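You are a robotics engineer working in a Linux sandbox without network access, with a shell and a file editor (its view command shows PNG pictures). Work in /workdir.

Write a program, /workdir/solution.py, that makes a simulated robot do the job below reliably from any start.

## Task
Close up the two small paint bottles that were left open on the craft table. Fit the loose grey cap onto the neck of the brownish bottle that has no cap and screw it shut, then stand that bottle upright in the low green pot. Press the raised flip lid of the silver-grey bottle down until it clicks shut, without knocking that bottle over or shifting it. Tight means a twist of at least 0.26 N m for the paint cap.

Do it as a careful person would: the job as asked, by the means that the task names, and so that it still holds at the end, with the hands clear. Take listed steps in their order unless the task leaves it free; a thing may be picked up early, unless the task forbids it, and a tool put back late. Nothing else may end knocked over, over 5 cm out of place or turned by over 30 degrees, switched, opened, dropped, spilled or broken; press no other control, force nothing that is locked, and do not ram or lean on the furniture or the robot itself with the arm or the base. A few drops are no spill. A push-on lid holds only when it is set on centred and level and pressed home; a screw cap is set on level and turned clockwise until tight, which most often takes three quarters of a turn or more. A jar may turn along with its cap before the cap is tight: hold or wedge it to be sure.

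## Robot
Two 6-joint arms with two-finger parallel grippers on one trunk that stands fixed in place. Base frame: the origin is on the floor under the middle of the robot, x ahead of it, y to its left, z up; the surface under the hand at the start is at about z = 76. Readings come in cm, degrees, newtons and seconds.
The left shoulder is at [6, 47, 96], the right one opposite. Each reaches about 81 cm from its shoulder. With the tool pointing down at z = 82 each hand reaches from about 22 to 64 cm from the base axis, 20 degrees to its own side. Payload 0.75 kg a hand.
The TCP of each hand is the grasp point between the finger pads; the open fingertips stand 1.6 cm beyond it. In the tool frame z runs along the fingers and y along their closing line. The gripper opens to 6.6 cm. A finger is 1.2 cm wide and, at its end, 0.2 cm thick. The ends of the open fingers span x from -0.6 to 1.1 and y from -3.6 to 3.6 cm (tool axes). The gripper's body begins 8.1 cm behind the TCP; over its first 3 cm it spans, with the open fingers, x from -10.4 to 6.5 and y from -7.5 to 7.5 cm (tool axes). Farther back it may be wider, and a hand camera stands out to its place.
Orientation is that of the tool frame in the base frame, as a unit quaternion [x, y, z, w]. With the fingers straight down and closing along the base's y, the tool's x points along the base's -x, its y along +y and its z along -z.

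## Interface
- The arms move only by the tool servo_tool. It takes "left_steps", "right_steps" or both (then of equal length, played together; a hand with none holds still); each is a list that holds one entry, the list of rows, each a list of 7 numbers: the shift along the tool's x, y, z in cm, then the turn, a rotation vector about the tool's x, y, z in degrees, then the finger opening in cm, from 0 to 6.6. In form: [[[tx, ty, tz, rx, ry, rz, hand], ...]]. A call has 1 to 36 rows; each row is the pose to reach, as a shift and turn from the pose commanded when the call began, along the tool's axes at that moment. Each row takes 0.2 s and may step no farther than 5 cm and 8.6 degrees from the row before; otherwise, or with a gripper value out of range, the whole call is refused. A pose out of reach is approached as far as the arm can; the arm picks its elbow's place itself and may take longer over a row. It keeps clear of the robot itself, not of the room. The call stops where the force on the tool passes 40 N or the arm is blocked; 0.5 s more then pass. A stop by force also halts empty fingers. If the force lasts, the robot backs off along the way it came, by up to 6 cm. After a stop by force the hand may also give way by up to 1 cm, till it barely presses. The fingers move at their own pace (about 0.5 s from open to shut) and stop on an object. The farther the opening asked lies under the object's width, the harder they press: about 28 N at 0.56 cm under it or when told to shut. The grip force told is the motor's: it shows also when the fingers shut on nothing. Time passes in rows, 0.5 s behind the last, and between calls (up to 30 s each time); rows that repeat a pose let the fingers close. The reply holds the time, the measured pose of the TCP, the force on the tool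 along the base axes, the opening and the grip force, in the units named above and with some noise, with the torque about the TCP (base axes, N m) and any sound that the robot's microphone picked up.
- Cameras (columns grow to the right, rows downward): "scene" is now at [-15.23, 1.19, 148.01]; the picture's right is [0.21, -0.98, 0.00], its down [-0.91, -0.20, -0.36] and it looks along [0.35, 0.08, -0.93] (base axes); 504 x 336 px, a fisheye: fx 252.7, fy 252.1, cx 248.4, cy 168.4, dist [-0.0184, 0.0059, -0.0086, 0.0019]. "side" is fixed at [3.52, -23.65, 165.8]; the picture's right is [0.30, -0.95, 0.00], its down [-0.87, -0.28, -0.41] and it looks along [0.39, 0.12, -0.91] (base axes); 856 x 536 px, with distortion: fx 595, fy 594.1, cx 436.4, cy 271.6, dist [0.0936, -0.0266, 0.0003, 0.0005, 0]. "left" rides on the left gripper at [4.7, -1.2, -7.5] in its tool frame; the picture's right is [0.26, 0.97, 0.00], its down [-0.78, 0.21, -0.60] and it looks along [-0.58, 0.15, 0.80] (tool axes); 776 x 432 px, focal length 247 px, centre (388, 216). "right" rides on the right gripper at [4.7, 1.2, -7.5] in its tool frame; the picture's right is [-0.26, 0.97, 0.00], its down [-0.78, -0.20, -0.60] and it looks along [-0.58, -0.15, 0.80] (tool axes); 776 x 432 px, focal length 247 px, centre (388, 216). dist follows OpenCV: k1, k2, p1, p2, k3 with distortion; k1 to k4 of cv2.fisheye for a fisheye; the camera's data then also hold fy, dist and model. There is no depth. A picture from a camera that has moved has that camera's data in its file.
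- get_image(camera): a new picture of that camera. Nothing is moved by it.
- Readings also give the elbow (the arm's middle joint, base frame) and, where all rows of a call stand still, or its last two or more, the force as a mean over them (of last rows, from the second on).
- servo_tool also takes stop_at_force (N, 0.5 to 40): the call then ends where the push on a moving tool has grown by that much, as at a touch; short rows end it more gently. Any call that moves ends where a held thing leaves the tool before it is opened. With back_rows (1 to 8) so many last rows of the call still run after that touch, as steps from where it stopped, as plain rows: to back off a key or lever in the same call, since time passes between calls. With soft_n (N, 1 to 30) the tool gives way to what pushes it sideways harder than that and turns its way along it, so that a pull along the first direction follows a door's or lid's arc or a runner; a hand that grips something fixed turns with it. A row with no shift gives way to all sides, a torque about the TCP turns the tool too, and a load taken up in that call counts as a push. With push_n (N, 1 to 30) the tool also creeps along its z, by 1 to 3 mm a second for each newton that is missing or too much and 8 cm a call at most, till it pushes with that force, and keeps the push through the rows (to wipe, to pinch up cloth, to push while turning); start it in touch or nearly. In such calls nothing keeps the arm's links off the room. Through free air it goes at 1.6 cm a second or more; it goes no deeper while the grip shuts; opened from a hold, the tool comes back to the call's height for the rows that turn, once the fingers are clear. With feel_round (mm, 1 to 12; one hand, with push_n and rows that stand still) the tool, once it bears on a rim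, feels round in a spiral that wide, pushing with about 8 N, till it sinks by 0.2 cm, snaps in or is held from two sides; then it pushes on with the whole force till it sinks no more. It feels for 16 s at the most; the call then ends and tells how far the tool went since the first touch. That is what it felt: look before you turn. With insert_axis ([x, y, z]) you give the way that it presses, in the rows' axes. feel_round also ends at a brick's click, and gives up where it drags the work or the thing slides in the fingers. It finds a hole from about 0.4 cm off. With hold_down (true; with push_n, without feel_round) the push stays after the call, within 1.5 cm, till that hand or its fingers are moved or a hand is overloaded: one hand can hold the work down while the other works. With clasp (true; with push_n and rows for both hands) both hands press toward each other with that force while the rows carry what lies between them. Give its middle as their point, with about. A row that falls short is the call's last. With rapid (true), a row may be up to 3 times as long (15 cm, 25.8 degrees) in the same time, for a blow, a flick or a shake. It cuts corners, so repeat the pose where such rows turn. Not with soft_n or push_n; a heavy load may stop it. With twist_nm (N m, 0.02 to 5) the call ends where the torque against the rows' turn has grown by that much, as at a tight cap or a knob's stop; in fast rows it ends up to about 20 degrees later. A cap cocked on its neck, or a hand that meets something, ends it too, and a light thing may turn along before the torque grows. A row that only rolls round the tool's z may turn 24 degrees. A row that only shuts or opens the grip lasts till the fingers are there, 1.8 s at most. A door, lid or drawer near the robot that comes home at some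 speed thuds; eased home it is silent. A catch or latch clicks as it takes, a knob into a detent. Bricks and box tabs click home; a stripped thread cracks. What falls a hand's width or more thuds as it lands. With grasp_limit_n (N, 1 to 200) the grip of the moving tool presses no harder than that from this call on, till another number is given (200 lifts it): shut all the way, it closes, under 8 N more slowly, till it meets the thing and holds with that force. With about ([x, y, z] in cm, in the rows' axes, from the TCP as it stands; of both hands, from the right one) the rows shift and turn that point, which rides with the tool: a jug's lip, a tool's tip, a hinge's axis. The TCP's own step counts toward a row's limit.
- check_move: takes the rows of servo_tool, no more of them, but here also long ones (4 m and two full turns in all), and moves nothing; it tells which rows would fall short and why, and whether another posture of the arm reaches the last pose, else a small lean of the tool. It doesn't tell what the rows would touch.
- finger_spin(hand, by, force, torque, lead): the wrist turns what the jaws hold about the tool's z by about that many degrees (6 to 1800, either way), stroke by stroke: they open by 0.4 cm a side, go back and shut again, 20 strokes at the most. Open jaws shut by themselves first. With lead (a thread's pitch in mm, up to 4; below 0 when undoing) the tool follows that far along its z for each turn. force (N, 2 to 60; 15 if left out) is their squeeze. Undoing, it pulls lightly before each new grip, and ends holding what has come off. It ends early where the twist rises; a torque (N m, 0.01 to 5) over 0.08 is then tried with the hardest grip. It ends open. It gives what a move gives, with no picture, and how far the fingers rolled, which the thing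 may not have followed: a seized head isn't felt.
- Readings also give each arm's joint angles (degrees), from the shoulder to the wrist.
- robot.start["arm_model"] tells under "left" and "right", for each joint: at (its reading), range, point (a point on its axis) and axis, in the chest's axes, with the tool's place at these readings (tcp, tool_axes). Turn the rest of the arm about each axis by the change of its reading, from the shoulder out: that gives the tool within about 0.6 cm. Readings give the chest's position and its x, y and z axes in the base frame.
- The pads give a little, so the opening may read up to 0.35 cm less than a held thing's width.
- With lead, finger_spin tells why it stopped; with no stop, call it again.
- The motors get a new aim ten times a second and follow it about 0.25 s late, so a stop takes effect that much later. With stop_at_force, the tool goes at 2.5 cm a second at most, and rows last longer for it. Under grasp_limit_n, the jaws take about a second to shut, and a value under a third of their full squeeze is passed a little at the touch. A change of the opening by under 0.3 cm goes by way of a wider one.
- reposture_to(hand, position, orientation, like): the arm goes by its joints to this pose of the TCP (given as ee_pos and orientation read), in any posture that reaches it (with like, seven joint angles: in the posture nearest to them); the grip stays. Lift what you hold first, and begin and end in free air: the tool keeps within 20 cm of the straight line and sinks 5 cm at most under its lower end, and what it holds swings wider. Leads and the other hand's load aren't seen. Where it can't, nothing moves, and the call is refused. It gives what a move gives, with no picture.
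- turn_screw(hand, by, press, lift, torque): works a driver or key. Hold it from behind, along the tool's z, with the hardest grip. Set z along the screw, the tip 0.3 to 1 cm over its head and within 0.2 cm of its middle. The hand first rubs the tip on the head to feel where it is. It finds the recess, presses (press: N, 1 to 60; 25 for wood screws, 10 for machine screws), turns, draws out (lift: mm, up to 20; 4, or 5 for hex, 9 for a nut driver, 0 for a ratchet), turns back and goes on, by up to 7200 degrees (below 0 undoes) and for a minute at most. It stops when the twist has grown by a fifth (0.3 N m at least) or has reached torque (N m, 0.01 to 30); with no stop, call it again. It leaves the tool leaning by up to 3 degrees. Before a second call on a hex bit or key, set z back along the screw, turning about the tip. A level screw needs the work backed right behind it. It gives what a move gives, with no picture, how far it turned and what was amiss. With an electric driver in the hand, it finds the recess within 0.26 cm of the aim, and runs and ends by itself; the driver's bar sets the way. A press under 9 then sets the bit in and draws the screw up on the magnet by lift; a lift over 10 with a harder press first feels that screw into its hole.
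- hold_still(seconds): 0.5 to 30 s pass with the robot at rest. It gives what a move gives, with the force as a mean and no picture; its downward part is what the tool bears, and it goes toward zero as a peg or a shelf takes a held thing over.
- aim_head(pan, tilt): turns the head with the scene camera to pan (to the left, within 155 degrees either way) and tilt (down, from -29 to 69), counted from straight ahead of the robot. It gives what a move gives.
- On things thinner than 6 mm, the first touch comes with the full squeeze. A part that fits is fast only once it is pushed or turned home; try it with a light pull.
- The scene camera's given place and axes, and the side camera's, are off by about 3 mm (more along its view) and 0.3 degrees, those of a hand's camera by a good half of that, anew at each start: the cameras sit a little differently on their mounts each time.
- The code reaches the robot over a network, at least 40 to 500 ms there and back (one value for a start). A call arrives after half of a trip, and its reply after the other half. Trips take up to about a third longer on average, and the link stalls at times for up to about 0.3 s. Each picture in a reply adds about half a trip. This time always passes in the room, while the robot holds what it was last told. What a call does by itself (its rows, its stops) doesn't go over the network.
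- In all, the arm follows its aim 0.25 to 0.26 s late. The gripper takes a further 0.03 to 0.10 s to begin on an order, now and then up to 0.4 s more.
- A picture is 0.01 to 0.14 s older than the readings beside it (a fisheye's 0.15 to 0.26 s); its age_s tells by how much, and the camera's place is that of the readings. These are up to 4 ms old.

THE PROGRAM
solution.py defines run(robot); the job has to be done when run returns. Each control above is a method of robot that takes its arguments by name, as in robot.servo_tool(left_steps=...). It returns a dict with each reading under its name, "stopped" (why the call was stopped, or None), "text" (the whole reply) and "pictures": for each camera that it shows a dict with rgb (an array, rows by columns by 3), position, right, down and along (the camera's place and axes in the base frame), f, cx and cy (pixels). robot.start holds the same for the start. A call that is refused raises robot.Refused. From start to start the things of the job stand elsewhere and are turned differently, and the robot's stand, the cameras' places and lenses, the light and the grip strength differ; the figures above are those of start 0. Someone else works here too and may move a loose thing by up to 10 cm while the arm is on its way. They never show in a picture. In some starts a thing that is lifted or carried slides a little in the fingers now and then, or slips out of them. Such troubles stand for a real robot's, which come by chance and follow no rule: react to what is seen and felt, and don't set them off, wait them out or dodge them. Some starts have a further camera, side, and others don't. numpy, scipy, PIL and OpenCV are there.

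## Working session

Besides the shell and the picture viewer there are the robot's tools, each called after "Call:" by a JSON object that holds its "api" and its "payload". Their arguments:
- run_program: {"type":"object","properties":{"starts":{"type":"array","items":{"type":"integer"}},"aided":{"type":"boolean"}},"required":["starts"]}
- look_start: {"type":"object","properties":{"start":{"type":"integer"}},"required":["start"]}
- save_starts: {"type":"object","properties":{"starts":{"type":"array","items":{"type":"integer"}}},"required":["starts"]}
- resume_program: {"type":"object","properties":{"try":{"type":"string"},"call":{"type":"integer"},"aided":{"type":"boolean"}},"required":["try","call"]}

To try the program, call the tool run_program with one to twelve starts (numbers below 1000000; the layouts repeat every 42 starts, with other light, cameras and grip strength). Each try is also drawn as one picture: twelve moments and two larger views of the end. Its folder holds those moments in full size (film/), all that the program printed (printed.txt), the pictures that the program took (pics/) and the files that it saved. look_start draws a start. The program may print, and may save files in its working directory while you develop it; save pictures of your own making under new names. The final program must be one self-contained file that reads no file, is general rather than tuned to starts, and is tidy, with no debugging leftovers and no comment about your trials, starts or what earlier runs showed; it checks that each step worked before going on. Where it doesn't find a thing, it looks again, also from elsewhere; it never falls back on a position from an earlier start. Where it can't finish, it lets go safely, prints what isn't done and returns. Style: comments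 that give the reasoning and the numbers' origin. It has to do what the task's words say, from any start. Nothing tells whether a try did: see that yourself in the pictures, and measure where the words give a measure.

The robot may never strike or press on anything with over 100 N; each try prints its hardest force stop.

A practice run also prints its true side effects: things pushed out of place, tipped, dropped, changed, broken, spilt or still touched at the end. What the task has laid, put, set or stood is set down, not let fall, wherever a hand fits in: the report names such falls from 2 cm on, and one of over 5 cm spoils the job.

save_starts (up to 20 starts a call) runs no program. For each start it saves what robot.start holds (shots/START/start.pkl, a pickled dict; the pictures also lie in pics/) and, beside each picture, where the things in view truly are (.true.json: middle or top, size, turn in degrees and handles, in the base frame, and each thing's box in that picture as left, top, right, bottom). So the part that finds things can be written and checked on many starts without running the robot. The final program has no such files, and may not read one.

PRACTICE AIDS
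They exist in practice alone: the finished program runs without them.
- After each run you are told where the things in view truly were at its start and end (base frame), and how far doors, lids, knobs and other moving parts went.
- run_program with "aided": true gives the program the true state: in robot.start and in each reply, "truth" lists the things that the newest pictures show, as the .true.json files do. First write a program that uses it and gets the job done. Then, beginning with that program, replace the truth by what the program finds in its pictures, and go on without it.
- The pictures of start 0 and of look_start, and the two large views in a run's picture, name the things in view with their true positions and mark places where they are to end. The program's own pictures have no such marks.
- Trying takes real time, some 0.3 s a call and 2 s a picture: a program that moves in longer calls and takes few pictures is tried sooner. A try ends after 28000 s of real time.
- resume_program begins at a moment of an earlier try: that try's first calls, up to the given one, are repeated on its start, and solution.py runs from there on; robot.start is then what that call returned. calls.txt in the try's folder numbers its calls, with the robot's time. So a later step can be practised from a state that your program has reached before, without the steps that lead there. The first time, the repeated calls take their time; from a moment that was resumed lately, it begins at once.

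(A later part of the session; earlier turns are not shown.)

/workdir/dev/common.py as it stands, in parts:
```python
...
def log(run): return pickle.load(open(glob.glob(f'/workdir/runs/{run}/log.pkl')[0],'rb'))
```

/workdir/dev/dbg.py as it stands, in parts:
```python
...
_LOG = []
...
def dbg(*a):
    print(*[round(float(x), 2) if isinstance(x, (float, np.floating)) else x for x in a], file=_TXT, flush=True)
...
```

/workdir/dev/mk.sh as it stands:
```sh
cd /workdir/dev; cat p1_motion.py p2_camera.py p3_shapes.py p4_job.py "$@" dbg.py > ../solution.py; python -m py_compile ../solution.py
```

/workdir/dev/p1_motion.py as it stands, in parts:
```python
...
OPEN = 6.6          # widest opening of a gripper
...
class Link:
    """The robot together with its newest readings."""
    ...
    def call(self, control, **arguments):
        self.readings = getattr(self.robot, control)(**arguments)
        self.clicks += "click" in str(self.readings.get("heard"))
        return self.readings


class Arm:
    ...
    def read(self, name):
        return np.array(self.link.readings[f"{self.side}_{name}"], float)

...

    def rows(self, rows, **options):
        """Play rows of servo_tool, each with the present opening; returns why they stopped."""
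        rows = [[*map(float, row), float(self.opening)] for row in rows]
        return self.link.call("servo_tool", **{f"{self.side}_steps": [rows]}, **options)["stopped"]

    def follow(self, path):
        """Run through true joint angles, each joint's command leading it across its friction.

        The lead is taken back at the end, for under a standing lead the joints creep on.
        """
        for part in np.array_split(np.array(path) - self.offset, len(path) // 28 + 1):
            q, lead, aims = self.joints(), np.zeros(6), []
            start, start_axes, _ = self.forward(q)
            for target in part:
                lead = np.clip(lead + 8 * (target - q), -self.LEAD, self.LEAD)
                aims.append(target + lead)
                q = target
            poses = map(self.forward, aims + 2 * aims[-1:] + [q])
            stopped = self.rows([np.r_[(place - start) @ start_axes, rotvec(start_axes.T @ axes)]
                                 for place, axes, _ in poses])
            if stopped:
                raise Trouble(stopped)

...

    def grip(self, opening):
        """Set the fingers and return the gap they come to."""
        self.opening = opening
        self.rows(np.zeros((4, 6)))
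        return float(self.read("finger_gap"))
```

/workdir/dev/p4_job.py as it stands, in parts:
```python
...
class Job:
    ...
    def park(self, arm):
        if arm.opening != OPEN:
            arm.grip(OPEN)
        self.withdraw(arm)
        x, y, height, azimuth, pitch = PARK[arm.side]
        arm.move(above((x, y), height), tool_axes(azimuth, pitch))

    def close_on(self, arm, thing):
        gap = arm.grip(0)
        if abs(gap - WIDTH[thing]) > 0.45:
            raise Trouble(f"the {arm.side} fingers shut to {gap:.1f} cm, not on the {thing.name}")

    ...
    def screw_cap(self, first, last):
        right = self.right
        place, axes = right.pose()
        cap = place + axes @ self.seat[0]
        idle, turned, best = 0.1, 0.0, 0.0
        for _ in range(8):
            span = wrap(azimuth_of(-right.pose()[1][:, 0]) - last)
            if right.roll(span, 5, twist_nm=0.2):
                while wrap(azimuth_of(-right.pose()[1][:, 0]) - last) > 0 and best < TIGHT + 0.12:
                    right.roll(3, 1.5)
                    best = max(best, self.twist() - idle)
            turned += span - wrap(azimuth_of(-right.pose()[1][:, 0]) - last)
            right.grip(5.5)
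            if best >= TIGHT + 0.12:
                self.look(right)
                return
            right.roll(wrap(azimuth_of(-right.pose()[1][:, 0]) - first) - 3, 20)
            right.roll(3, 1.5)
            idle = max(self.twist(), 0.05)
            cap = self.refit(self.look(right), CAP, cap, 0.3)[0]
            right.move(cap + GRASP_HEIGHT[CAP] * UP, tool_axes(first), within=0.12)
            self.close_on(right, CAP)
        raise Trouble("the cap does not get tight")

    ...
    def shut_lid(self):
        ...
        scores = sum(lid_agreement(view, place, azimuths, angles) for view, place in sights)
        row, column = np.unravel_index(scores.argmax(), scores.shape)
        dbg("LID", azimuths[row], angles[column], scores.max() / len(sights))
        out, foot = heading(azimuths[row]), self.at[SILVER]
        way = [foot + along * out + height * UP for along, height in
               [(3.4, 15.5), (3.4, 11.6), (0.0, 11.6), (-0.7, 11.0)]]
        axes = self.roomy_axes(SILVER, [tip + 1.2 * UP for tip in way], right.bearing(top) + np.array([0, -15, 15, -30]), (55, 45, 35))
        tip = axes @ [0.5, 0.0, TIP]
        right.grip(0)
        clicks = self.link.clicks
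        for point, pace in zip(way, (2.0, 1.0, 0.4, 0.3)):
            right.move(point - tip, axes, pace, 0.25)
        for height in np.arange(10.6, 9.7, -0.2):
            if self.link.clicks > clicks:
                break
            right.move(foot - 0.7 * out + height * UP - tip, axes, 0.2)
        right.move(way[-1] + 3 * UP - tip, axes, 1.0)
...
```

View /tmp/m.png

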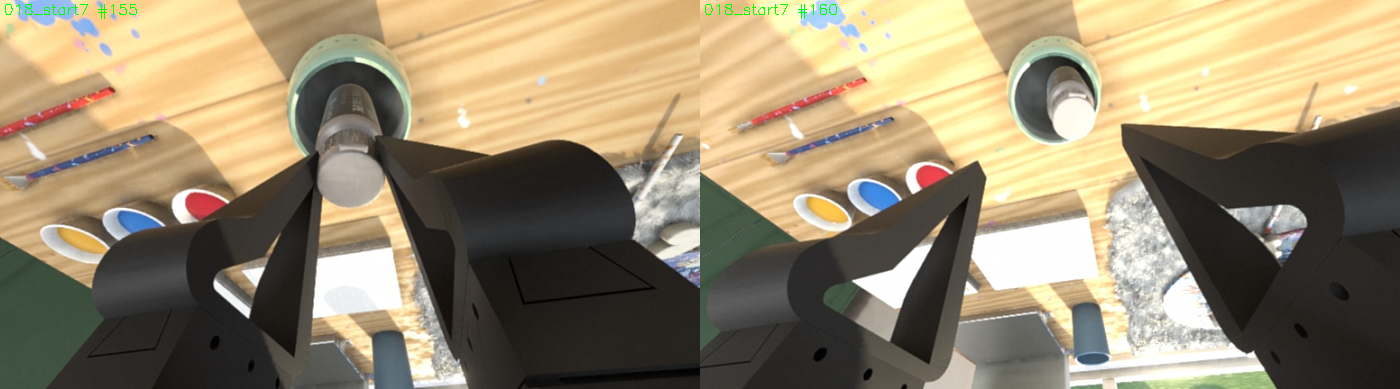

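```bash
cd /workdir/dev && python - <<'E'
s=open('p1_motion.py').read()
a=s.index('    def rows(self'); b=s.index('    def follow(')
s=s[:a]+'''    def rows(self, rows, openings=None, **options):
        """Play rows of servo_tool, by default with the present opening; returns why they stopped."""
        openings = np.broadcast_to(self.opening if openings is None else openings, len(rows))
        self.opening = openings[-1]
        steps = {f"{self.side}_steps": [np.c_[rows, openings].astype(float).tolist()]}
        return self.link.call("servo_tool", **steps, **options)["stopped"]

'''+s[b:]
a=s.index('    def grip(self')
s=s[:a]+'''    def gap(self):
        return float(self.read("finger_gap"))

    def shut(self):
        self.rows(np.zeros((4, 6)), 0.0)

    def open(self, opening=OPEN):
        """Open the fingers, in the smallest steps at first, so as not to drag a light thing."""
        openings = np.minimum(self.gap() + np.repeat([0, 0.35, 0.7, 1.05, OPEN], 2), opening)
        self.rows(np.zeros((len(openings), 6)), np.maximum(openings, 0))
'''
open('p1_motion.py','w').write(s)
s=open('p4_job.py').read()
s=s.replace('.grip(OPEN)','.open()').replace('.grip(5.5)','.open(5.5)').replace('right.grip(0)','right.shut()').replace('''        gap = arm.grip(0)
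''','''        arm.shut()
        gap = arm.gap()
''')
open('p4_job.py','w').write(s)
E
grep -n "grip(" p*.py; sh mk.sh
```

```text
(no output)
```

Call:
{"api": "run_program", "payload": {"starts": [10,11,12,13,14,15], "aided": true}}

```text
start 10: the program ran to its end; ended at 361 s after 178 calls; force stops 0; side effects: none; picture: runs/019_start10/film.png
truly, at the start (base frame, cm): stone taupe paint bottle middle [45.0, -8.1, 80.7], turned -100.0 degrees; water pot top [39.1, -38.7, 76.4], turned -107.0 degrees; silver bottle flip lid middle [48.2, 3.6, 87.2], turned to 70.0 degrees (shut 0.0, open 150.0); paint cap middle [47.0, 4.0, 84.9], turned 180.0 degrees; silver paint bottle middle [47.0, 4.0, 80.7], turned 180.0 degrees; stone taupe bottle flip lid middle [47.0, -22.0, 78.0], turned to -0.0 degrees (shut 0.0, open 150.0); paint cap middle [47.0, -22.0, 76.8], turned 180.0 degrees; flat paintbrush middle [57.8, -14.7, 77.2], turned 0.0 degrees; clay heart middle [64.4, -6.6, 77.4], turned 180.0 degrees; water pot middle [39.1, -38.7, 79.2], turned -107.0 degrees; grape middle [69.1, 19.1, 78.5], turned 180.0 degrees; tea biscuit middle [68.2, 22.2, 79.0], turned 177.0 degrees; grape middle [70.4, 18.3, 79.9], turned 180.0 degrees; tea biscuit middle [67.5, 23.8, 79.2], turned 177.0 degrees; grape middle [71.7, 16.6, 80.7], turned 180.0 degrees; grape middle [72.5, 19.2, 82.2], turned 180.0 degrees
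truly, at the end (base frame, cm): stone taupe paint bottle middle [39.4, -38.7, 81.1], turned -107.0 degrees; water pot top [39.1, -38.7, 76.4], turned -107.0 degrees; silver bottle flip lid middle [46.9, 3.9, 86.0], turned to -0.0 degrees (shut 0.0, open 150.0); stone taupe bottle flip lid middle [39.4, -38.7, 86.4], turned to -0.0 degrees (shut 0.0, open 150.0); paint cap middle [39.4, -38.7, 85.3], turned 162.0 degrees; water pot middle [39.1, -38.7, 79.2], turned -107.0 degrees; paint cap middle [46.9, 3.9, 84.9], turned 179.0 degrees; red paint dish middle [45.0, -58.0, 77.3], turned 180.0 degrees; silver paint bottle middle [46.9, 3.9, 80.7], turned 179.0 degrees; fine paintbrush middle [33.0, -68.3, 76.4], turned -89.0 degrees; blue paint dish middle [45.0, -66.5, 77.3], turned 180.0 degrees; wide paintbrush middle [37.0, -68.3, 76.4], turned -89.0 degrees; blank canvas middle [63.0, -51.0, 76.8], turned -92.0 degrees; flat paintbrush middle [57.8, -14.7, 77.2], turned 0.0 degrees; tea biscuit middle [67.5, 23.8, 79.2], turned 177.0 degrees; tea biscuit middle [68.2, 22.2, 79.0], turned 177.0 degrees
truly, parts that move: silver bottle flip lid turns from 0 (shut) to 150 (open) degrees: 70 at the start, -0 to 70 on the way, -0 at the end; stone taupe bottle flip lid turns from 0 (shut) to 150 (open) degrees: -0 at the start, -0 to 2 on the way, -0 at the end; ivory bottle flip lid turns from 0 (shut) to 150 (open) degrees: -0 at the start, -0 to -0 on the way, -0 at the end; raw sienna bottle flip lid turns from 0 (shut) to 150 (open) degrees: 0 at the start, 0 to 0 on the way, 0 at the end; snow white bottle flip lid turns from 0 (shut) to 150 (open) degrees: -0 at the start, -0 to -0 on the way, -0 at the end

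start 11: the program ran to its end; ended at 369 s after 183 calls; force stops 0; side effects: none; picture: runs/019_start11/film.png
truly, at the start (base frame, cm): stone taupe paint bottle middle [51.0, -4.1, 80.7], turned 138.0 degrees; water pot top [48.6, -34.1, 76.4], turned -62.0 degrees; silver bottle flip lid middle [53.2, 3.6, 87.2], turned to 70.0 degrees (shut 0.0, open 150.0); paint cap middle [52.0, 4.0, 84.9], turned 180.0 degrees; silver paint bottle middle [52.0, 4.0, 80.7], turned 180.0 degrees; stone taupe bottle flip lid middle [52.0, -22.0, 78.0], turned to -0.0 degrees (shut 0.0, open 150.0); paint cap middle [52.0, -22.0, 76.8], turned 180.0 degrees; water pot middle [48.6, -34.1, 79.2], turned -62.0 degrees
truly, at the end (base frame, cm): stone taupe paint bottle middle [49.0, -33.9, 81.1], turned 130.0 degrees; water pot top [48.6, -34.1, 76.4], turned -62.0 degrees; silver bottle flip lid middle [52.0, 4.0, 86.0], turned to -0.0 degrees (shut 0.0, open 150.0); stone taupe bottle flip lid middle [48.9, -33.9, 86.4], turned to -0.0 degrees (shut 0.0, open 150.0); paint cap middle [49.0, -33.9, 85.3], turned 131.0 degrees; water pot middle [48.6, -34.1, 79.2], turned -62.0 degrees; paint cap middle [52.1, 4.0, 84.9], turned -179.0 degrees; red paint dish middle [50.0, -58.0, 77.3], turned 180.0 degrees; silver paint bottle middle [52.1, 4.0, 80.7], turned -179.0 degrees; right table drawer middle [47.9, -29.0, 65.3], slid to 0.0 (shut 0.0, open 33.0); fine paintbrush middle [38.0, -68.3, 76.4], turned -89.0 degrees; wide paintbrush middle [42.0, -68.3, 76.4], turned -89.0 degrees; blue paint dish middle [50.0, -66.5, 77.3], turned 180.0 degrees; left table drawer middle [48.0, 43.0, 65.3], slid to 0.0 (shut 0.0, open 33.0); blank canvas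 middle [68.0, -51.0, 76.8], turned -92.0 degrees; flat paintbrush middle [62.8, -14.7, 77.2], turned 0.0 degrees
truly, parts that move: silver bottle flip lid turns from 0 (shut) to 150 (open) degrees: 70 at the start, -0 to 70 on the way, -0 at the end; stone taupe bottle flip lid turns from 0 (shut) to 150 (open) degrees: -0 at the start, -0 to 0.3 on the way, -0 at the end; left table drawer slides from 0 (shut) to 330 (open) mm: 0 at the start, 0 to 0 on the way, 0 at the end; right table drawer slides from 0 (shut) to 330 (open) mm: 0 at the start, 0 to 0 on the way, 0 at the end; raw sienna bottle flip lid turns from 0 (shut) to 150 (open) degrees: 0 at the start, 0 to 0 on the way, 0 at the end; snow white bottle flip lid turns from 0 (shut) to 150 (open) degrees: -0 at the start, -0 to -0 on the way, -0 at the end

start 12: the program ran to its end; ended at 456 s after 201 calls; force stops 0; side effects: none; picture: runs/019_start12/film.png
truly, at the start (base frame, cm): stone taupe paint bottle middle [44.3, -11.9, 80.7], turned 62.0 degrees; water pot top [38.2, -23.9, 76.4], turned 44.0 degrees; silver bottle flip lid middle [48.2, 3.6, 87.2], turned to 70.0 degrees (shut 0.0, open 150.0); paint cap middle [47.0, 4.0, 84.9], turned 180.0 degrees; water pot middle [38.2, -23.9, 79.2], turned 44.0 degrees; silver paint bottle middle [47.0, 4.0, 80.7], turned 180.0 degrees; stone taupe bottle flip lid middle [47.0, -22.0, 78.0], turned to -0.0 degrees (shut 0.0, open 150.0); paint cap middle [47.0, -22.0, 76.8], turned 180.0 degrees; flat paintbrush middle [57.8, -14.7, 77.2], turned 0.0 degrees; red paint dish middle [45.0, -58.0, 77.3], turned 180.0 degrees; clay heart middle [64.4, -6.6, 77.4], turned 180.0 degrees; blank canvas middle [63.0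, -51.0, 76.8], turned -92.0 degrees; clay flower middle [69.9, -16.9, 78.9], turned 180.0 degrees; grape middle [69.1, 19.1, 78.5], turned 180.0 degrees; tea biscuit middle [67.5, 23.8, 79.2], turned 177.0 degrees; grape middle [70.4, 18.3, 79.9], turned 180.0 degrees
truly, at the end (base frame, cm): stone taupe paint bottle middle [38.3, -23.9, 81.1], turned 48.0 degrees; water pot top [38.2, -23.9, 76.4], turned 44.0 degrees; silver bottle flip lid middle [47.0, 4.0, 86.0], turned to -0.0 degrees (shut 0.0, open 150.0); stone taupe bottle flip lid middle [38.3, -23.9, 86.4], turned to -0.0 degrees (shut 0.0, open 150.0); paint cap middle [38.3, -23.9, 85.3], turned 152.0 degrees; water pot middle [38.2, -23.9, 79.2], turned 44.0 degrees; paint cap middle [47.1, 4.0, 84.9], turned -180.0 degrees; red paint dish middle [45.0, -58.0, 77.3], turned 180.0 degrees; silver paint bottle middle [47.1, 4.0, 80.7], turned -180.0 degrees; fine paintbrush middle [33.0, -68.3, 76.4], turned -89.0 degrees; blue paint dish middle [45.0, -66.5, 77.3], turned 180.0 degrees; wide paintbrush middle [37.0, -68.3, 76.4], turned -89.0 degrees; blank canvas middle [63.0, -51.0, 76.8], turned -92.0 degrees; flat paintbrush middle [57.8, -14.7, 77.2], turned 0.0 degrees; tea biscuit middle [67.5, 23.8, 79.2], turned 177.0 degrees; tea biscuit middle [68.2, 22.2, 79.0], turned 177.0 degrees
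truly, parts that move: silver bottle flip lid turns from 0 (shut) to 150 (open) degrees: 70 at the start, -0 to 70 on the way, -0 at the end; stone taupe bottle flip lid turns from 0 (shut) to 150 (open) degrees: -0 at the start, -0 to 3 on the way, -0 at the end; ivory bottle flip lid turns from 0 (shut) to 150 (open) degrees: -0 at the start, -0 to -0 on the way, -0 at the end; raw sienna bottle flip lid turns from 0 (shut) to 150 (open) degrees: 0 at the start, 0 to 0 on the way, 0 at the end; snow white bottle flip lid turns from 0 (shut) to 150 (open) degrees: -0 at the start, -0 to -0 on the way, -0 at the end

start 13: the program ran to its end; ended at 413 s after 198 calls; force stops 0; side effects: none; picture: runs/019_start13/film.png
truly, at the start (base frame, cm): stone taupe paint bottle middle [45.8, -7.1, 80.7], turned -75.0 degrees; water pot top [38.1, -35.6, 76.4], turned 60.0 degrees; silver bottle flip lid middle [48.2, 3.6, 87.2], turned to 70.0 degrees (shut 0.0, open 150.0); paint cap middle [47.0, 4.0, 84.9], turned 180.0 degrees; silver paint bottle middle [47.0, 4.0, 80.7], turned 180.0 degrees; stone taupe bottle flip lid middle [47.0, -22.0, 78.0], turned to -0.0 degrees (shut 0.0, open 150.0); water pot middle [38.1, -35.6, 79.2], turned 60.0 degrees; paint cap middle [47.0, -22.0, 76.8], turned 180.0 degrees; flat paintbrush middle [57.8, -14.7, 77.2], turned 0.0 degrees
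truly, at the end (base frame, cm): stone taupe paint bottle middle [38.0, -35.4, 81.1], turned -79.0 degrees; water pot top [38.1, -35.6, 76.4], turned 60.0 degrees; silver bottle flip lid middle [47.0, 4.0, 86.0], turned to -0.0 degrees (shut 0.0, open 150.0); stone taupe bottle flip lid middle [38.0, -35.4, 86.4], turned to -0.0 degrees (shut 0.0, open 150.0); paint cap middle [38.0, -35.4, 85.3], turned 167.0 degrees; water pot middle [38.1, -35.6, 79.2], turned 60.0 degrees; red paint dish middle [45.0, -58.0, 77.3], turned 180.0 degrees; paint cap middle [47.0, 3.9, 84.9], turned 180.0 degrees; silver paint bottle middle [47.0, 3.9, 80.7], turned 180.0 degrees; fine paintbrush middle [33.0, -68.3, 76.4], turned -89.0 degrees; blue paint dish middle [45.0, -66.5, 77.3], turned 180.0 degrees; wide paintbrush middle [37.0, -68.3, 76.4], turned -89.0 degrees; blank canvas middle [63.0, -51.0, 76.8], turned -92.0 degrees; flat paintbrush middle [57.8, -14.7, 77.2], turned 0.0 degrees; tea biscuit middle [67.5, 23.8, 79.2], turned 177.0 degrees; tea biscuit middle [68.2, 22.2, 79.0], turned 177.0 degrees
truly, parts that move: silver bottle flip lid turns from 0 (shut) to 150 (open) degrees: 70 at the start, -0 to 70 on the way, -0 at the end; stone taupe bottle flip lid turns from 0 (shut) to 150 (open) degrees: -0 at the start, -0 to 2.9 on the way, -0 at the end; ivory bottle flip lid turns from 0 (shut) to 150 (open) degrees: -0 at the start, -0 to -0 on the way, -0 at the end; raw sienna bottle flip lid turns from 0 (shut) to 150 (open) degrees: 0 at the start, 0 to 0 on the way, 0 at the end; snow white bottle flip lid turns from 0 (shut) to 150 (open) degrees: -0 at the start, -0 to -0 on the way, -0 at the end

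start 14: the program ran to its end; ended at 457 s after 232 calls; force stops 0; side effects: none; picture: runs/019_start14/film.png
truly, at the start (base frame, cm): stone taupe paint bottle middle [44.1, -4.5, 80.7], turned -83.0 degrees; water pot top [44.5, -44.0, 76.4], turned 39.0 degrees; silver bottle flip lid middle [48.2, 3.6, 87.2], turned to 70.0 degrees (shut 0.0, open 150.0); paint cap middle [47.0, 4.0, 84.9], turned 180.0 degrees; silver paint bottle middle [47.0, 4.0, 80.7], turned 180.0 degrees; stone taupe bottle flip lid middle [47.0, -22.0, 78.0], turned to -0.0 degrees (shut 0.0, open 150.0); paint cap middle [47.0, -22.0, 76.8], turned 180.0 degrees; flat paintbrush middle [57.8, -14.7, 77.2], turned 0.0 degrees; clay heart middle [64.4, -6.6, 77.4], turned 180.0 degrees; water pot middle [44.5, -44.0, 79.2], turned 39.0 degrees; grape middle [69.1, 19.1, 78.5], turned 180.0 degrees; tea biscuit middle [67.5, 23.8, 79.2], turned 177.0 degrees; tea biscuit middle [68.2, 22.2, 79.0], turned 177.0 degrees; grape middle [70.4, 18.3, 79.9], turned 180.0 degrees; grape middle [71.7, 16.6, 80.7], turned 180.0 degrees; grape middle [72.5, 19.2, 82.2], turned 180.0 degrees
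truly, at the end (base frame, cm): stone taupe paint bottle middle [44.4, -43.8, 81.1], turned -81.0 degrees; water pot top [44.5, -44.0, 76.4], turned 39.0 degrees; silver bottle flip lid middle [47.1, 4.1, 86.0], turned to -0.0 degrees (shut 0.0, open 150.0); stone taupe bottle flip lid middle [44.4, -43.8, 86.4], turned to -0.0 degrees (shut 0.0, open 150.0); paint cap middle [44.4, -43.8, 85.3], turned 172.0 degrees; water pot middle [44.5, -44.0, 79.2], turned 39.0 degrees; red paint dish middle [45.0, -58.0, 77.3], turned 180.0 degrees; paint cap middle [47.1, 4.1, 84.9], turned 180.0 degrees; silver paint bottle middle [47.1, 4.1, 80.7], turned 180.0 degrees; fine paintbrush middle [33.0, -68.3, 76.4], turned -89.0 degrees; blue paint dish middle [45.0, -66.5, 77.3], turned 180.0 degrees; wide paintbrush middle [37.0, -68.3, 76.4], turned -89.0 degrees; blank canvas middle [63.0, -51.0, 76.8], turned -92.0 degrees; flat paintbrush middle [57.8, -14.7, 77.2], turned 0.0 degrees; tea biscuit middle [67.5, 23.8, 79.2], turned 177.0 degrees; tea biscuit middle [68.2, 22.2, 79.0], turned 177.0 degrees
truly, parts that move: silver bottle flip lid turns from 0 (shut) to 150 (open) degrees: 70 at the start, -0 to 70 on the way, -0 at the end; stone taupe bottle flip lid turns from 0 (shut) to 150 (open) degrees: -0 at the start, -0 to 2 on the way, -0 at the end; ivory bottle flip lid turns from 0 (shut) to 150 (open) degrees: -0 at the start, -0 to -0 on the way, -0 at the end; raw sienna bottle flip lid turns from 0 (shut) to 150 (open) degrees: 0 at the start, 0 to 0 on the way, 0 at the end; snow white bottle flip lid turns from 0 (shut) to 150 (open) degrees: -0 at the start, -0 to -0 on the way, -0 at the end
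stopped in row 8 (right hand): the held thing left the tool; the commanded pose is now the measured one

start 15: the program ran to its end; ended at 368 s after 173 calls; force stops 0; side effects: none; picture: runs/019_start15/film.png
truly, at the start (base frame, cm): stone taupe paint bottle middle [45.6, -4.6, 80.7], turned -178.0 degrees; water pot top [37.7, -42.9, 76.4], turned -100.0 degrees; silver bottle flip lid middle [48.2, 3.6, 87.2], turned to 70.0 degrees (shut 0.0, open 150.0); paint cap middle [47.0, 4.0, 84.9], turned 180.0 degrees; silver paint bottle middle [47.0, 4.0, 80.7], turned 180.0 degrees; stone taupe bottle flip lid middle [47.0, -22.0, 78.0], turned to -0.0 degrees (shut 0.0, open 150.0); paint cap middle [47.0, -22.0, 76.8], turned 180.0 degrees; water pot middle [37.7, -42.9, 79.2], turned -100.0 degrees; flat paintbrush middle [57.8, -14.7, 77.2], turned 0.0 degrees; clay heart middle [64.4, -6.6, 77.4], turned 180.0 degrees; tea biscuit middle [67.5, 23.8, 79.2], turned 177.0 degrees; tea biscuit middle [68.2, 22.2, 79.0], turned 177.0 degrees; red paint dish middle [45.0, -58.0, 77.3], turned 180.0 degrees; grape middle [70.4, 18.3, 79.9], turned 180.0 degrees; grape middle [71.7, 16.6, 80.7], turned 180.0 degrees; clay flower middle [69.9, -16.9, 78.9], turned 180.0 degrees
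truly, at the end (base frame, cm): stone taupe paint bottle middle [37.9, -42.7, 81.1], turned 162.0 degrees; water pot top [37.7, -42.9, 76.4], turned -100.0 degrees; silver bottle flip lid middle [47.1, 4.0, 86.0], turned to -0.0 degrees (shut 0.0, open 150.0); stone taupe bottle flip lid middle [37.9, -42.7, 86.4], turned to -0.0 degrees (shut 0.0, open 150.0); paint cap middle [37.9, -42.7, 85.3], turned 150.0 degrees; water pot middle [37.7, -42.9, 79.2], turned -100.0 degrees; paint cap middle [47.1, 4.0, 84.9], turned 180.0 degrees; red paint dish middle [45.0, -58.0, 77.3], turned 180.0 degrees; silver paint bottle middle [47.1, 4.0, 80.7], turned 180.0 degrees; fine paintbrush middle [33.0, -68.3, 76.4], turned -89.0 degrees; blue paint dish middle [45.0, -66.5, 77.3], turned 180.0 degrees; wide paintbrush middle [37.0, -68.3, 76.4], turned -89.0 degrees; blank canvas middle [63.0, -51.0, 76.8], turned -92.0 degrees; flat paintbrush middle [57.8, -14.7, 77.2], turned 0.0 degrees; tea biscuit middle [67.5, 23.8, 79.2], turned 177.0 degrees; tea biscuit middle [68.2, 22.2, 79.0], turned 177.0 degrees
truly, parts that move: silver bottle flip lid turns from 0 (shut) to 150 (open) degrees: 70 at the start, -0 to 70 on the way, -0 at the end; stone taupe bottle flip lid turns from 0 (shut) to 150 (open) degrees: -0 at the start, -0 to 1 on the way, -0 at the end; raw sienna bottle flip lid turns from 0 (shut) to 150 (open) degrees: 0 at the start, 0 to 0 on the way, 0 at the end; snow white bottle flip lid turns from 0 (shut) to 150 (open) degrees: -0 at the start, -0 to -0 on the way, -0 at the end; ivory bottle flip lid turns from 0 (shut) to 150 (open) degrees: -0 at the start, -0 to -0 on the way, -0 at the end
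```

```bash
cd /workdir && cat > dev/tight.py <<'E'
import sys,re
sys.path.insert(0,'/workdir/dev')
from common import *
def yaws(T):
    b=[t for t in T if t['name']=='stone taupe paint bottle']
    if not b: return None
    c=[t for t in T if t['name']=='paint cap' and np.hypot(*(np.array(t['centre'])-b[0]['centre'])[:2])<1]
    return (c[0]['yaw'],b[0]['yaw']) if c else None
for run in sys.argv[1:]:
    run=os.path.basename(run);tag='';out=[];on=False;y0=None;idle=[]
    for name,kw,r in log(run)[1:]:
        if name=='note':
            if kw=='tag': tag=r
            continue
        y=yaws(r.get('truth') or [])
        if 'feel_round' in kw: y0=y
        if tag in('screw_cap','tighten') and 't' in r:
            if r['stopped']: on=True
            if on and r['right_finger_gap']<3:
                out.append(f"{r['right_wrist_torque'][2]:.2f}"[1:]+(f"/{(y0[0]-y0[1]-y[0]+y[1]-180)%360+180:.0f}/{(y0[1]-y[1]+180)%360-180:.0f}" if y else ''));G=r['left_gripper_force'],r['right_gripper_force']
    print(run,G,' '.join(out))
E
python dev/tight.py runs/01[589]_*; grep -n "torque grew" runs/018_start6/dbg.txt | cut -c1-60; grep -n twist runs/018_start6/calls.txt | cut -c1-200 | tail -3;  sed -n 112,118p runs/018_start6/calls.txt | cut -c1-200
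```

```text
015_start2 (31.5, 32.7) 0.15/347/-1 .36/348/-1 .34/349/1 .34/350/2 .44/351/4
015_start3 (30.0, 32.8) 0.17/345/0 .22/346/0 .37/346/2 .41/348/3 .40/348/6 .41/350/7 .25/352/8 .30/352/11 .36/353/13 .37/352/17 .43/353/19
015_start4 (25.9, 27.1) 0.25/345/2 .30/345/2 .38/345/5 .06/345/9 .10/345/12 .18/346/14 .07/345/18 .28/345/20 .33/347/21 .39/350/21 .28/351/23 .45/351/25
015_start5 (32.0, 33.1) 0.37/345/1 .31/345/1 .41/346/2 .47/348/3
018_start6 (24.0, 23.5) 0.44/345/0 .30/345/0 .48/348/0
018_start7 (32.8, 32.5) 0.18/343/0 .33/344/0 .46/347/0
018_start8 (32.1, 32.1) 0.25/346/0 .32/346/0 .40/349/0 .43/352/0
018_start9 (25.0, 27.9) 0.19/345/2 .24/344/3 .09/344/7 .22/345/9 .18/345/12 .26/345/14 .28/345/17 .30/345/20 .37/347/21 .23/348/23 .41/348/26 .33/349/28 .35/348/32 .00/348/32 0.40/349/36 .15/350/35 .44/351/36 .47/353/36
019_start10 (25.4, 26.1) 0.12/343/3 .32/343/3 .32/344/5 .38/346/6 .43/349/6 .50/350/7
019_start11 (28.0, 28.0) 0.07/345/2 .30/345/3 .21/346/6 .39/346/8 .46/348/8 .47/350/9
019_start12 (25.3, 25.0) 0.15/345/1 .35/346/1 .35/348/2 .40/348/4 .41/349/6 .23/349/10 .33/349/13 .38/349/15 .58/351/15
019_start13 (27.1, 27.3) 0.20/345/1 .35/346/1 .40/346/3 .48/349/3
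019_start14 (32.2, 32.3) 0.25/344/-1 .30/344/-1 .42/347/-1 .43/349/-1
019_start15 (27.7, 27.9) 0.15/343/3 .28/343/4 .34/345/5 .10/345/9 .14/345/12 .27/345/14 .37/345/17 .26/345/20 .39/346/22 .43/348/22
156:  #115 r p [35.79, -9.12, 86.2] q6 123.2 F [3.4, 4.6, 2.
112 249.3 s servo_tool
113 250.9 s servo_tool
114 252.6 s servo_tool
115 256.1 s servo_tool
116 257.8 s servo_tool
117 259.5 s servo_tool
118 261.2 s servo_tool
```

```bash
cd /workdir/dev && cat > /tmp/ex.py <<'E'

def run(robot):
    link = Link(robot); link.readings = dict(robot.start)
    def go(rows, g=0, **o):
        return link.call('servo_tool', right_steps=[[[0,0,0,0,0,float(a),g] for a in rows]], **o)
    def T(r): return r['right_wrist_torque'][2]
    def Y(): return [t['yaw'] for t in _LOG[-1][2].get('truth',[]) if t['name'] in('paint cap','stone taupe paint bottle') and t['centre'][0]<40]
    go([0]*3,5.5); go([-4,-8,-8],5.5)
    for i in range(4):
        r=go([1,2,2,2],5.5); L=[T(r)]+[T(go([0],5.5)) for _ in range(3)]
        dbg('X idle',r['right_joint angles'][6],L)
    go([0]*4)
    go(np.arange(5,41,5))
    for i in range(18):
        r=go([1,2,2,2]); L=[T(r)]; Q=[r['right_joint angles'][6]]
        for _ in range(4):
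            r=go([0]); L.append(T(r)); Q.append(r['right_joint angles'][6])
        dbg('X',Q,L,round(np.mean(L),3),Y(),r['left_wrist_torque'][2])
    print(r['text'][:900])
E
sh mk.sh /tmp/ex.py
```

```text
(no output)
```

Call:
{"api": "resume_program", "payload": {"try": "018_start6", "call": 114, "aided": true}}

```text
start 6: the program ran to its end; ended at 370 s after 110 calls; force stops 0; side effects: paint taupe is still touched; paint taupe/cap is still touched; paint taupe flip is still touched; picture: runs/020_start6/film.png
truly, at the start (base frame, cm): stone taupe paint bottle middle [45.5, -7.8, 80.7], turned 30.0 degrees; water pot top [43.5, -34.9, 76.4], turned 77.0 degrees; silver bottle flip lid middle [48.2, 3.6, 87.2], turned to 70.0 degrees (shut 0.0, open 150.0); paint cap middle [47.0, 4.0, 84.9], turned 180.0 degrees; silver paint bottle middle [47.0, 4.0, 80.7], turned 180.0 degrees; stone taupe bottle flip lid middle [47.0, -22.0, 78.0], turned to -0.0 degrees (shut 0.0, open 150.0); paint cap middle [47.0, -22.0, 76.8], turned 180.0 degrees; water pot middle [43.5, -34.9, 79.2], turned 77.0 degrees; flat paintbrush middle [57.8, -14.7, 77.2], turned 0.0 degrees
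truly, at the end (base frame, cm): stone taupe paint bottle middle [35.2, -8.8, 80.8], turned 20.0 degrees; water pot top [43.5, -34.9, 76.4], turned 77.0 degrees; silver bottle flip lid middle [48.2, 3.6, 87.2], turned to 70.0 degrees (shut 0.0, open 150.0); stone taupe bottle flip lid middle [35.3, -8.7, 86.1], turned to 0.4 degrees (shut 0.0, open 150.0); paint cap middle [35.3, -8.8, 84.9], turned 158.0 degrees; paint cap middle [47.0, 4.0, 84.9], turned 180.0 degrees; silver paint bottle middle [47.0, 4.0, 80.7], turned 180.0 degrees; flat paintbrush middle [57.8, -14.7, 77.2], turned 0.0 degrees; water pot middle [43.5, -34.9, 79.2], turned 77.0 degrees; clay heart middle [64.4, -6.6, 77.4], turned 180.0 degrees; clay flower middle [69.9, -16.9, 78.9], turned 180.0 degrees; raw sienna paint bottle middle [76.5, -7.8, 78.9], turned -4.0 degrees; paint cap middle [76.9, -3.6, 78.9], turned -4.0 degrees; raw sienna bottle flip lid middle [77.0, -2.5, 78.9], turned to 0.0 degrees (shut 0.0, open 150.0); grape middle [69.1, 19.1, 78.5], turned 180.0 degrees; paint cap middle [79.7, -6.3, 80.2], turned -37.0 degrees
truly, parts that move: silver bottle flip lid turns from 0 (shut) to 150 (open) degrees: 70 at the start, 70 to 70 on the way, 70 at the end; stone taupe bottle flip lid turns from 0 (shut) to 150 (open) degrees: -0 at the start, -0 to 0.4 on the way, 0.4 at the end; ivory bottle flip lid turns from 0 (shut) to 150 (open) degrees: -0 at the start, -0 to -0 on the way, -0 at the end; raw sienna bottle flip lid turns from 0 (shut) to 150 (open) degrees: 0 at the start, 0 to 0 on the way, 0 at the end; snow white bottle flip lid turns from 0 (shut) to 150 (open) degrees: -0 at the start, -0 to -0 on the way, -0 at the end
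t: 370.1
left_ee_pos: [35.56, -9.25, 82.61]
left_orientation: [0.392, 0.653, -0.335, 0.554]
left_ft_force: [-0.1, -1.2, -0.5]
left_mean force: [1.4, -0.91, 0.17]
left_wrist_torque: [0.02, 0.17, -0.32]
left_finger_gap: 2.99
left_gripper_force: 23.6
left_joint angles: [62.3, 50.3, 0.0, 95.3, 0.3, -46.3, 0.0]
left_elbow: [18.52, 23.21, 110.61]
right_ee_pos: [35.43, -8.88, 86.18]
right_orientation: [0.669, 0.743, -0.007, 0.015]
right_ft_force: [-6.4, -8.1, 0.0]
right_mean force: [-7.09, -7.2, -0.05]
right_wrist_torque: [0.42, -0.31, 0.32]
right_finger_gap: 2.7
right_gripper_force: 24.3
right_joint angles: [53.0, 32.1, 0.0, 81.7, -1.8, 67.0, 137.7]
right_elbow: [18.6, -30.18, 118.19]
right joints allow a turn about the tool's z of: [30.0, -310.0]
chest position: [-0.02, -0.02, 96.01]
chest axes: [[1.0, 0.0, 0.0], [0.0, 1.0, 0.0], [0.0, 0.0, 1.0]]
head pan, tilt: [-22.4, 34.9]
```

```bash
cd /workdir && grep -E "^X|heard" runs/020*/dbg.txt | cut -c1-200
```

```text
X idle 56.6 [0.06, 0.06, 0.02, 0.08]
X idle 58.6 [0.02, 0.0, 0.0, -0.03]
X idle 60.9 [-0.01, 0.0, 0.0, 0.03]
X idle 62.8 [0.0, -0.02, 0.02, 0.01]
X [104.4, 104.4, 104.5, 104.5, 104.5] [0.01, 0.04, 0.0, 0.02, 0.01] 0.02 [31.0, -170.0] 0.01
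X [106.7, 106.7, 106.7, 106.7, 106.7] [0.01, 0.0, 0.01, -0.03, 0.04] 0.01 [31.0, -173.0] 0.01
X [108.6, 108.7, 108.7, 108.7, 108.7] [0.09, 0.08, 0.06, 0.07, 0.04] 0.07 [31.0, -174.0] -0.05
X [110.6, 110.6, 110.6, 110.6, 110.6] [0.13, 0.11, 0.09, 0.06, 0.11] 0.1 [31.0, -176.0] -0.09
X [112.0, 112.0, 112.0, 112.0, 112.0] [0.21, 0.16, 0.19, 0.18, 0.17] 0.18 [31.0, -178.0] -0.05
X [114.1, 114.1, 114.1, 114.1, 114.1] [0.23, 0.23, 0.19, 0.26, 0.19] 0.22 [31.0, -180.0] -0.09
X [116.2, 116.2, 116.2, 116.2, 116.2] [0.22, 0.21, 0.24, 0.19, 0.23] 0.22 [31.0, 178.0] -0.13
X [117.6, 117.6, 117.6, 117.6, 117.6] [0.32, 0.28, 0.31, 0.28, 0.31] 0.3 [31.0, 177.0] -0.19
X [119.7, 119.7, 119.8, 119.8, 119.8] [0.27, 0.21, 0.21, 0.27, 0.25] 0.24 [31.0, 175.0] -0.15
X [121.4, 121.4, 121.4, 121.4, 121.4] [0.4, 0.39, 0.39, 0.37, 0.37] 0.38 [31.0, 173.0] -0.29
X [123.4, 123.4, 123.4, 123.4, 123.4] [0.45, 0.44, 0.45, 0.42, 0.4] 0.43 [31.0, 171.0] -0.3
X [125.4, 125.4, 125.4, 125.4, 125.4] [0.49, 0.5, 0.48, 0.44, 0.46] 0.47 [31.0, 169.0] -0.31
X [127.8, 127.9, 127.9, 127.9, 127.9] [0.25, 0.22, 0.26, 0.24, 0.22] 0.24 [28.0, 167.0] -0.19
X [130.0, 130.0, 130.0, 130.0, 130.0] [0.23, 0.18, 0.26, 0.22, 0.21] 0.22 [26.0, 165.0] -0.19
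X [132.4, 132.4, 132.4, 132.4, 132.4] [0.21, 0.18, 0.19, 0.19, 0.18] 0.19 [24.0, 163.0] -0.2
X [133.5, 133.5, 133.5, 133.5, 133.5] [0.32, 0.31, 0.32, 0.31, 0.29] 0.31 [23.0, 161.0] -0.26
X [135.7, 135.7, 135.7, 135.7, 135.7] [0.3, 0.23, 0.27, 0.25, 0.31] 0.27 [21.0, 159.0] -0.25
X [137.7, 137.7, 137.7, 137.7, 137.7] [0.31, 0.31, 0.33, 0.29, 0.32] 0.31 [20.0, 158.0] -0.32
```

```bash
cd /workdir && cat > /tmp/lg.py <<'E'
import sys
sys.path.insert(0,'/workdir/dev')
from common import *
for run in sys.argv[1:]:
    run=os.path.basename(run);tag='';out=[];p0=None
    for name,kw,r in log(run)[1:]:
        if name=='note':
            if kw=='tag': tag=r
            continue
        if 't' in r and r['left_finger_gap']<4 and tag!='shut_lid':
            b=[t for t in r['truth'] if t['name']=='stone taupe paint bottle']
            if not b or b[0]['centre'][2]>81: continue
            R=Rot.from_quat(r['left_orientation']).as_matrix()
            p=(np.array(b[0]['centre'])-r['left_ee_pos'])@R
            if p0 is None: p0=p;y0=b[0]['yaw']
            o=(round(r['left_finger_gap'],1),round((p-p0)[2]*4)/4,round((y0-b[0]['yaw']+180)%360-180))
            if not out or out[-1][:2]!=o[:2]: out.append(o)
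    print(run,' '.join('%g/%g/%g'%o for o in out[:1]+out[-9:]))
E
python /tmp/lg.py runs/018_* runs/019* runs/020*
```

```text
018_start6 3.1/0/0 3.1/0/0
018_start7 3/0/0 3/0/0
018_start8 3.1/0/0 3.1/0/0 3/0/0
018_start9 3.3/0/0 3.3/0/0 3.2/0/-1 3.2/-0.25/-1 3.1/-0.5/6 3/-0.75/16 3/-1/25
019_start10 3/0/0 3/0/0 3/-0.25/6 3/0/7 3/-0.25/7 3/0/7 3/-0.25/7
019_start11 3.2/0/0 3.2/0/0 3.2/-0.25/0 3.2/0/0 3.2/-0.25/0 3.2/0/0 3.2/-0.25/0 3.1/-0.25/2 3.1/-0.5/6
019_start12 3.3/0/0 3.3/0/0 3.2/-0.25/10
019_start13 3.1/0/0 3.1/0/0 3/0/4
019_start14 3.1/0/0 3.1/0/0 3/0/0
019_start15 3.3/0/0 3.3/0/0 3.2/0/0 3.2/-0.25/3 3.1/-0.5/9 3/-0.75/20
020_start6 3.1/0/0 3.1/0/0 3/-0.25/2 3/0/3 3/-0.25/5
```

```bash
cd /workdir/dev && cat > /tmp/ex.py <<'E'

def run(robot):
    link = Link(robot); link.readings = dict(robot.start)
    def go(rows, g=0, **o):
        return link.call('servo_tool', right_steps=[[[0,0,0,0,0,float(a),g] for a in rows]], **o)
    def T(r): return r['right_wrist_torque'][2]
    def Y(): return [t['yaw'] for t in _LOG[-1][2].get('truth',[]) if t['name'] in('paint cap','stone taupe paint bottle') and t['centre'][0]<40]
    go(np.arange(5,46,5),push_n=12)
    for i in range(24):
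        r=go([1,2,2,2],push_n=12 if i<16 else 20)
        dbg('X',r['right_joint angles'][6],T(r),Y(),r['left_wrist_torque'][2],r['right_ee_pos'],r['right_ft_force'][2],r['left_ft_force'][2],r['left_finger_gap'],r['stopped'],r.get('heard'))
E
sh mk.sh /tmp/ex.py
```

```text
(no output)
```

Call:
{"api": "resume_program", "payload": {"try": "018_start6", "call": 114, "aided": true}}

```text
start 6: the program ran to its end; ended at 292 s after 25 calls; force stops 0; side effects: paint taupe is still touched; paint taupe/cap is still touched; paint taupe flip is still touched; picture: runs/021_start6/film.png
truly, at the start (base frame, cm): stone taupe paint bottle middle [45.5, -7.8, 80.7], turned 30.0 degrees; water pot top [43.5, -34.9, 76.4], turned 77.0 degrees; silver bottle flip lid middle [48.2, 3.6, 87.2], turned to 70.0 degrees (shut 0.0, open 150.0); paint cap middle [47.0, 4.0, 84.9], turned 180.0 degrees; silver paint bottle middle [47.0, 4.0, 80.7], turned 180.0 degrees; stone taupe bottle flip lid middle [47.0, -22.0, 78.0], turned to -0.0 degrees (shut 0.0, open 150.0); paint cap middle [47.0, -22.0, 76.8], turned 180.0 degrees; water pot middle [43.5, -34.9, 79.2], turned 77.0 degrees; flat paintbrush middle [57.8, -14.7, 77.2], turned 0.0 degrees
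truly, at the end (base frame, cm): stone taupe paint bottle middle [35.9, -8.2, 80.7], turned 15.0 degrees; water pot top [43.5, -34.9, 76.4], turned 77.0 degrees; silver bottle flip lid middle [48.2, 3.6, 87.2], turned to 70.0 degrees (shut 0.0, open 150.0); stone taupe bottle flip lid middle [36.0, -8.1, 86.1], turned to -0.0 degrees (shut 0.0, open 150.0); paint cap middle [36.0, -8.1, 84.9], turned 150.0 degrees; paint cap middle [47.0, 4.0, 84.9], turned 180.0 degrees; silver paint bottle middle [47.0, 4.0, 80.7], turned 180.0 degrees; flat paintbrush middle [57.8, -14.7, 77.2], turned 0.0 degrees; water pot middle [43.5, -34.9, 79.2], turned 77.0 degrees; clay heart middle [64.4, -6.6, 77.4], turned 180.0 degrees; clay flower middle [69.9, -16.9, 78.9], turned 180.0 degrees; raw sienna paint bottle middle [76.5, -7.8, 78.9], turned -4.0 degrees; paint cap middle [76.9, -3.6, 78.9], turned -4.0 degrees; raw sienna bottle flip lid middle [77.0, -2.5, 78.9], turned to 0.0 degrees (shut 0.0, open 150.0); grape middle [69.1, 19.1, 78.5], turned 180.0 degrees; paint cap middle [79.7, -6.3, 80.2], turned -37.0 degrees
truly, parts that move: silver bottle flip lid turns from 0 (shut) to 150 (open) degrees: 70 at the start, 70 to 70 on the way, 70 at the end; stone taupe bottle flip lid turns from 0 (shut) to 150 (open) degrees: -0 at the start, -0 to -0 on the way, -0 at the end; raw sienna bottle flip lid turns from 0 (shut) to 150 (open) degrees: 0 at the start, 0 to 0 on the way, 0 at the end
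```

```bash
cd /workdir && grep -E "^X" runs/021*/dbg.txt | cut -c1-200
```

```text
X 109.4 0.05 [32.0, -174.0] -0.01 [36.09, -8.94, 86.17] 15.7 1.6 3.06 None None
X 111.4 0.06 [32.0, -176.0] -0.11 [36.1, -8.93, 86.17] 17.8 0.4 3.06 None None
X 113.1 0.21 [32.0, -178.0] -0.14 [36.11, -8.93, 86.17] 14.5 -0.1 3.06 None None
X 115.3 0.15 [32.0, -180.0] -0.21 [36.11, -8.88, 86.14] 17.0 0.0 3.06 None None
X 116.9 0.28 [32.0, 179.0] -0.17 [36.11, -8.88, 86.14] 16.3 0.9 3.06 None None
X 118.8 0.29 [32.0, 177.0] -0.2 [36.12, -8.87, 86.13] 14.9 0.4 3.06 None None
X 120.7 0.36 [32.0, 175.0] -0.26 [36.12, -8.87, 86.13] 16.0 0.3 3.06 None None
X 122.4 0.36 [32.0, 173.0] -0.26 [36.13, -8.86, 86.13] 16.4 0.8 3.06 None None
X 124.2 0.38 [32.0, 172.0] -0.29 [36.13, -8.85, 86.13] 15.9 1.9 3.06 None None
X 126.5 0.27 [29.0, 169.0] -0.2 [36.11, -8.81, 86.14] 16.0 -0.2 3.02 None None
X 128.8 0.26 [27.0, 167.0] -0.16 [36.1, -8.74, 86.14] 15.4 -0.1 3.02 None None
X 130.5 0.36 [26.0, 166.0] -0.28 [36.07, -8.71, 86.14] 14.2 1.2 3.02 None None
X 133.2 0.24 [23.0, 163.0] -0.33 [36.03, -8.63, 86.15] 19.4 0.3 3.02 None None
X 134.5 0.34 [22.0, 162.0] -0.27 [36.02, -8.6, 86.15] 14.5 -0.1 2.99 None None
X 137.0 0.25 [20.0, 159.0] -0.3 [35.98, -8.54, 86.13] 18.0 0.9 2.99 None None
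X 138.5 0.29 [18.0, 158.0] -0.19 [35.96, -8.52, 86.13] 15.3 1.4 2.99 None None
X 141.2 0.13 [16.0, 156.0] -0.25 [36.05, -8.38, 86.12] 25.5 1.0 2.99 None None
X 142.6 0.34 [15.0, 154.0] -0.27 [36.05, -8.34, 86.11] 23.2 0.6 2.95 None None
X 144.3 0.39 [15.0, 153.0] -0.46 [36.06, -8.32, 86.07] 24.9 0.2 2.95 None None
X 146.0 0.45 [15.0, 152.0] -0.34 [36.06, -8.31, 86.07] 23.7 0.7 2.95 None None
X 148.0 0.41 [15.0, 151.0] -0.46 [36.07, -8.3, 86.05] 24.8 0.1 2.95 None None
X 150.1 0.42 [15.0, 150.0] -0.48 [36.11, -8.26, 86.03] 24.7 0.2 2.95 None None
X 152.5 0.34 [15.0, 150.0] -0.19 [36.1, -8.21, 85.93] 19.7 0.6 2.95 None None
X 154.7 0.23 [15.0, 150.0] -0.39 [36.09, -8.2, 85.86] 26.7 0.8 2.95 None None
```

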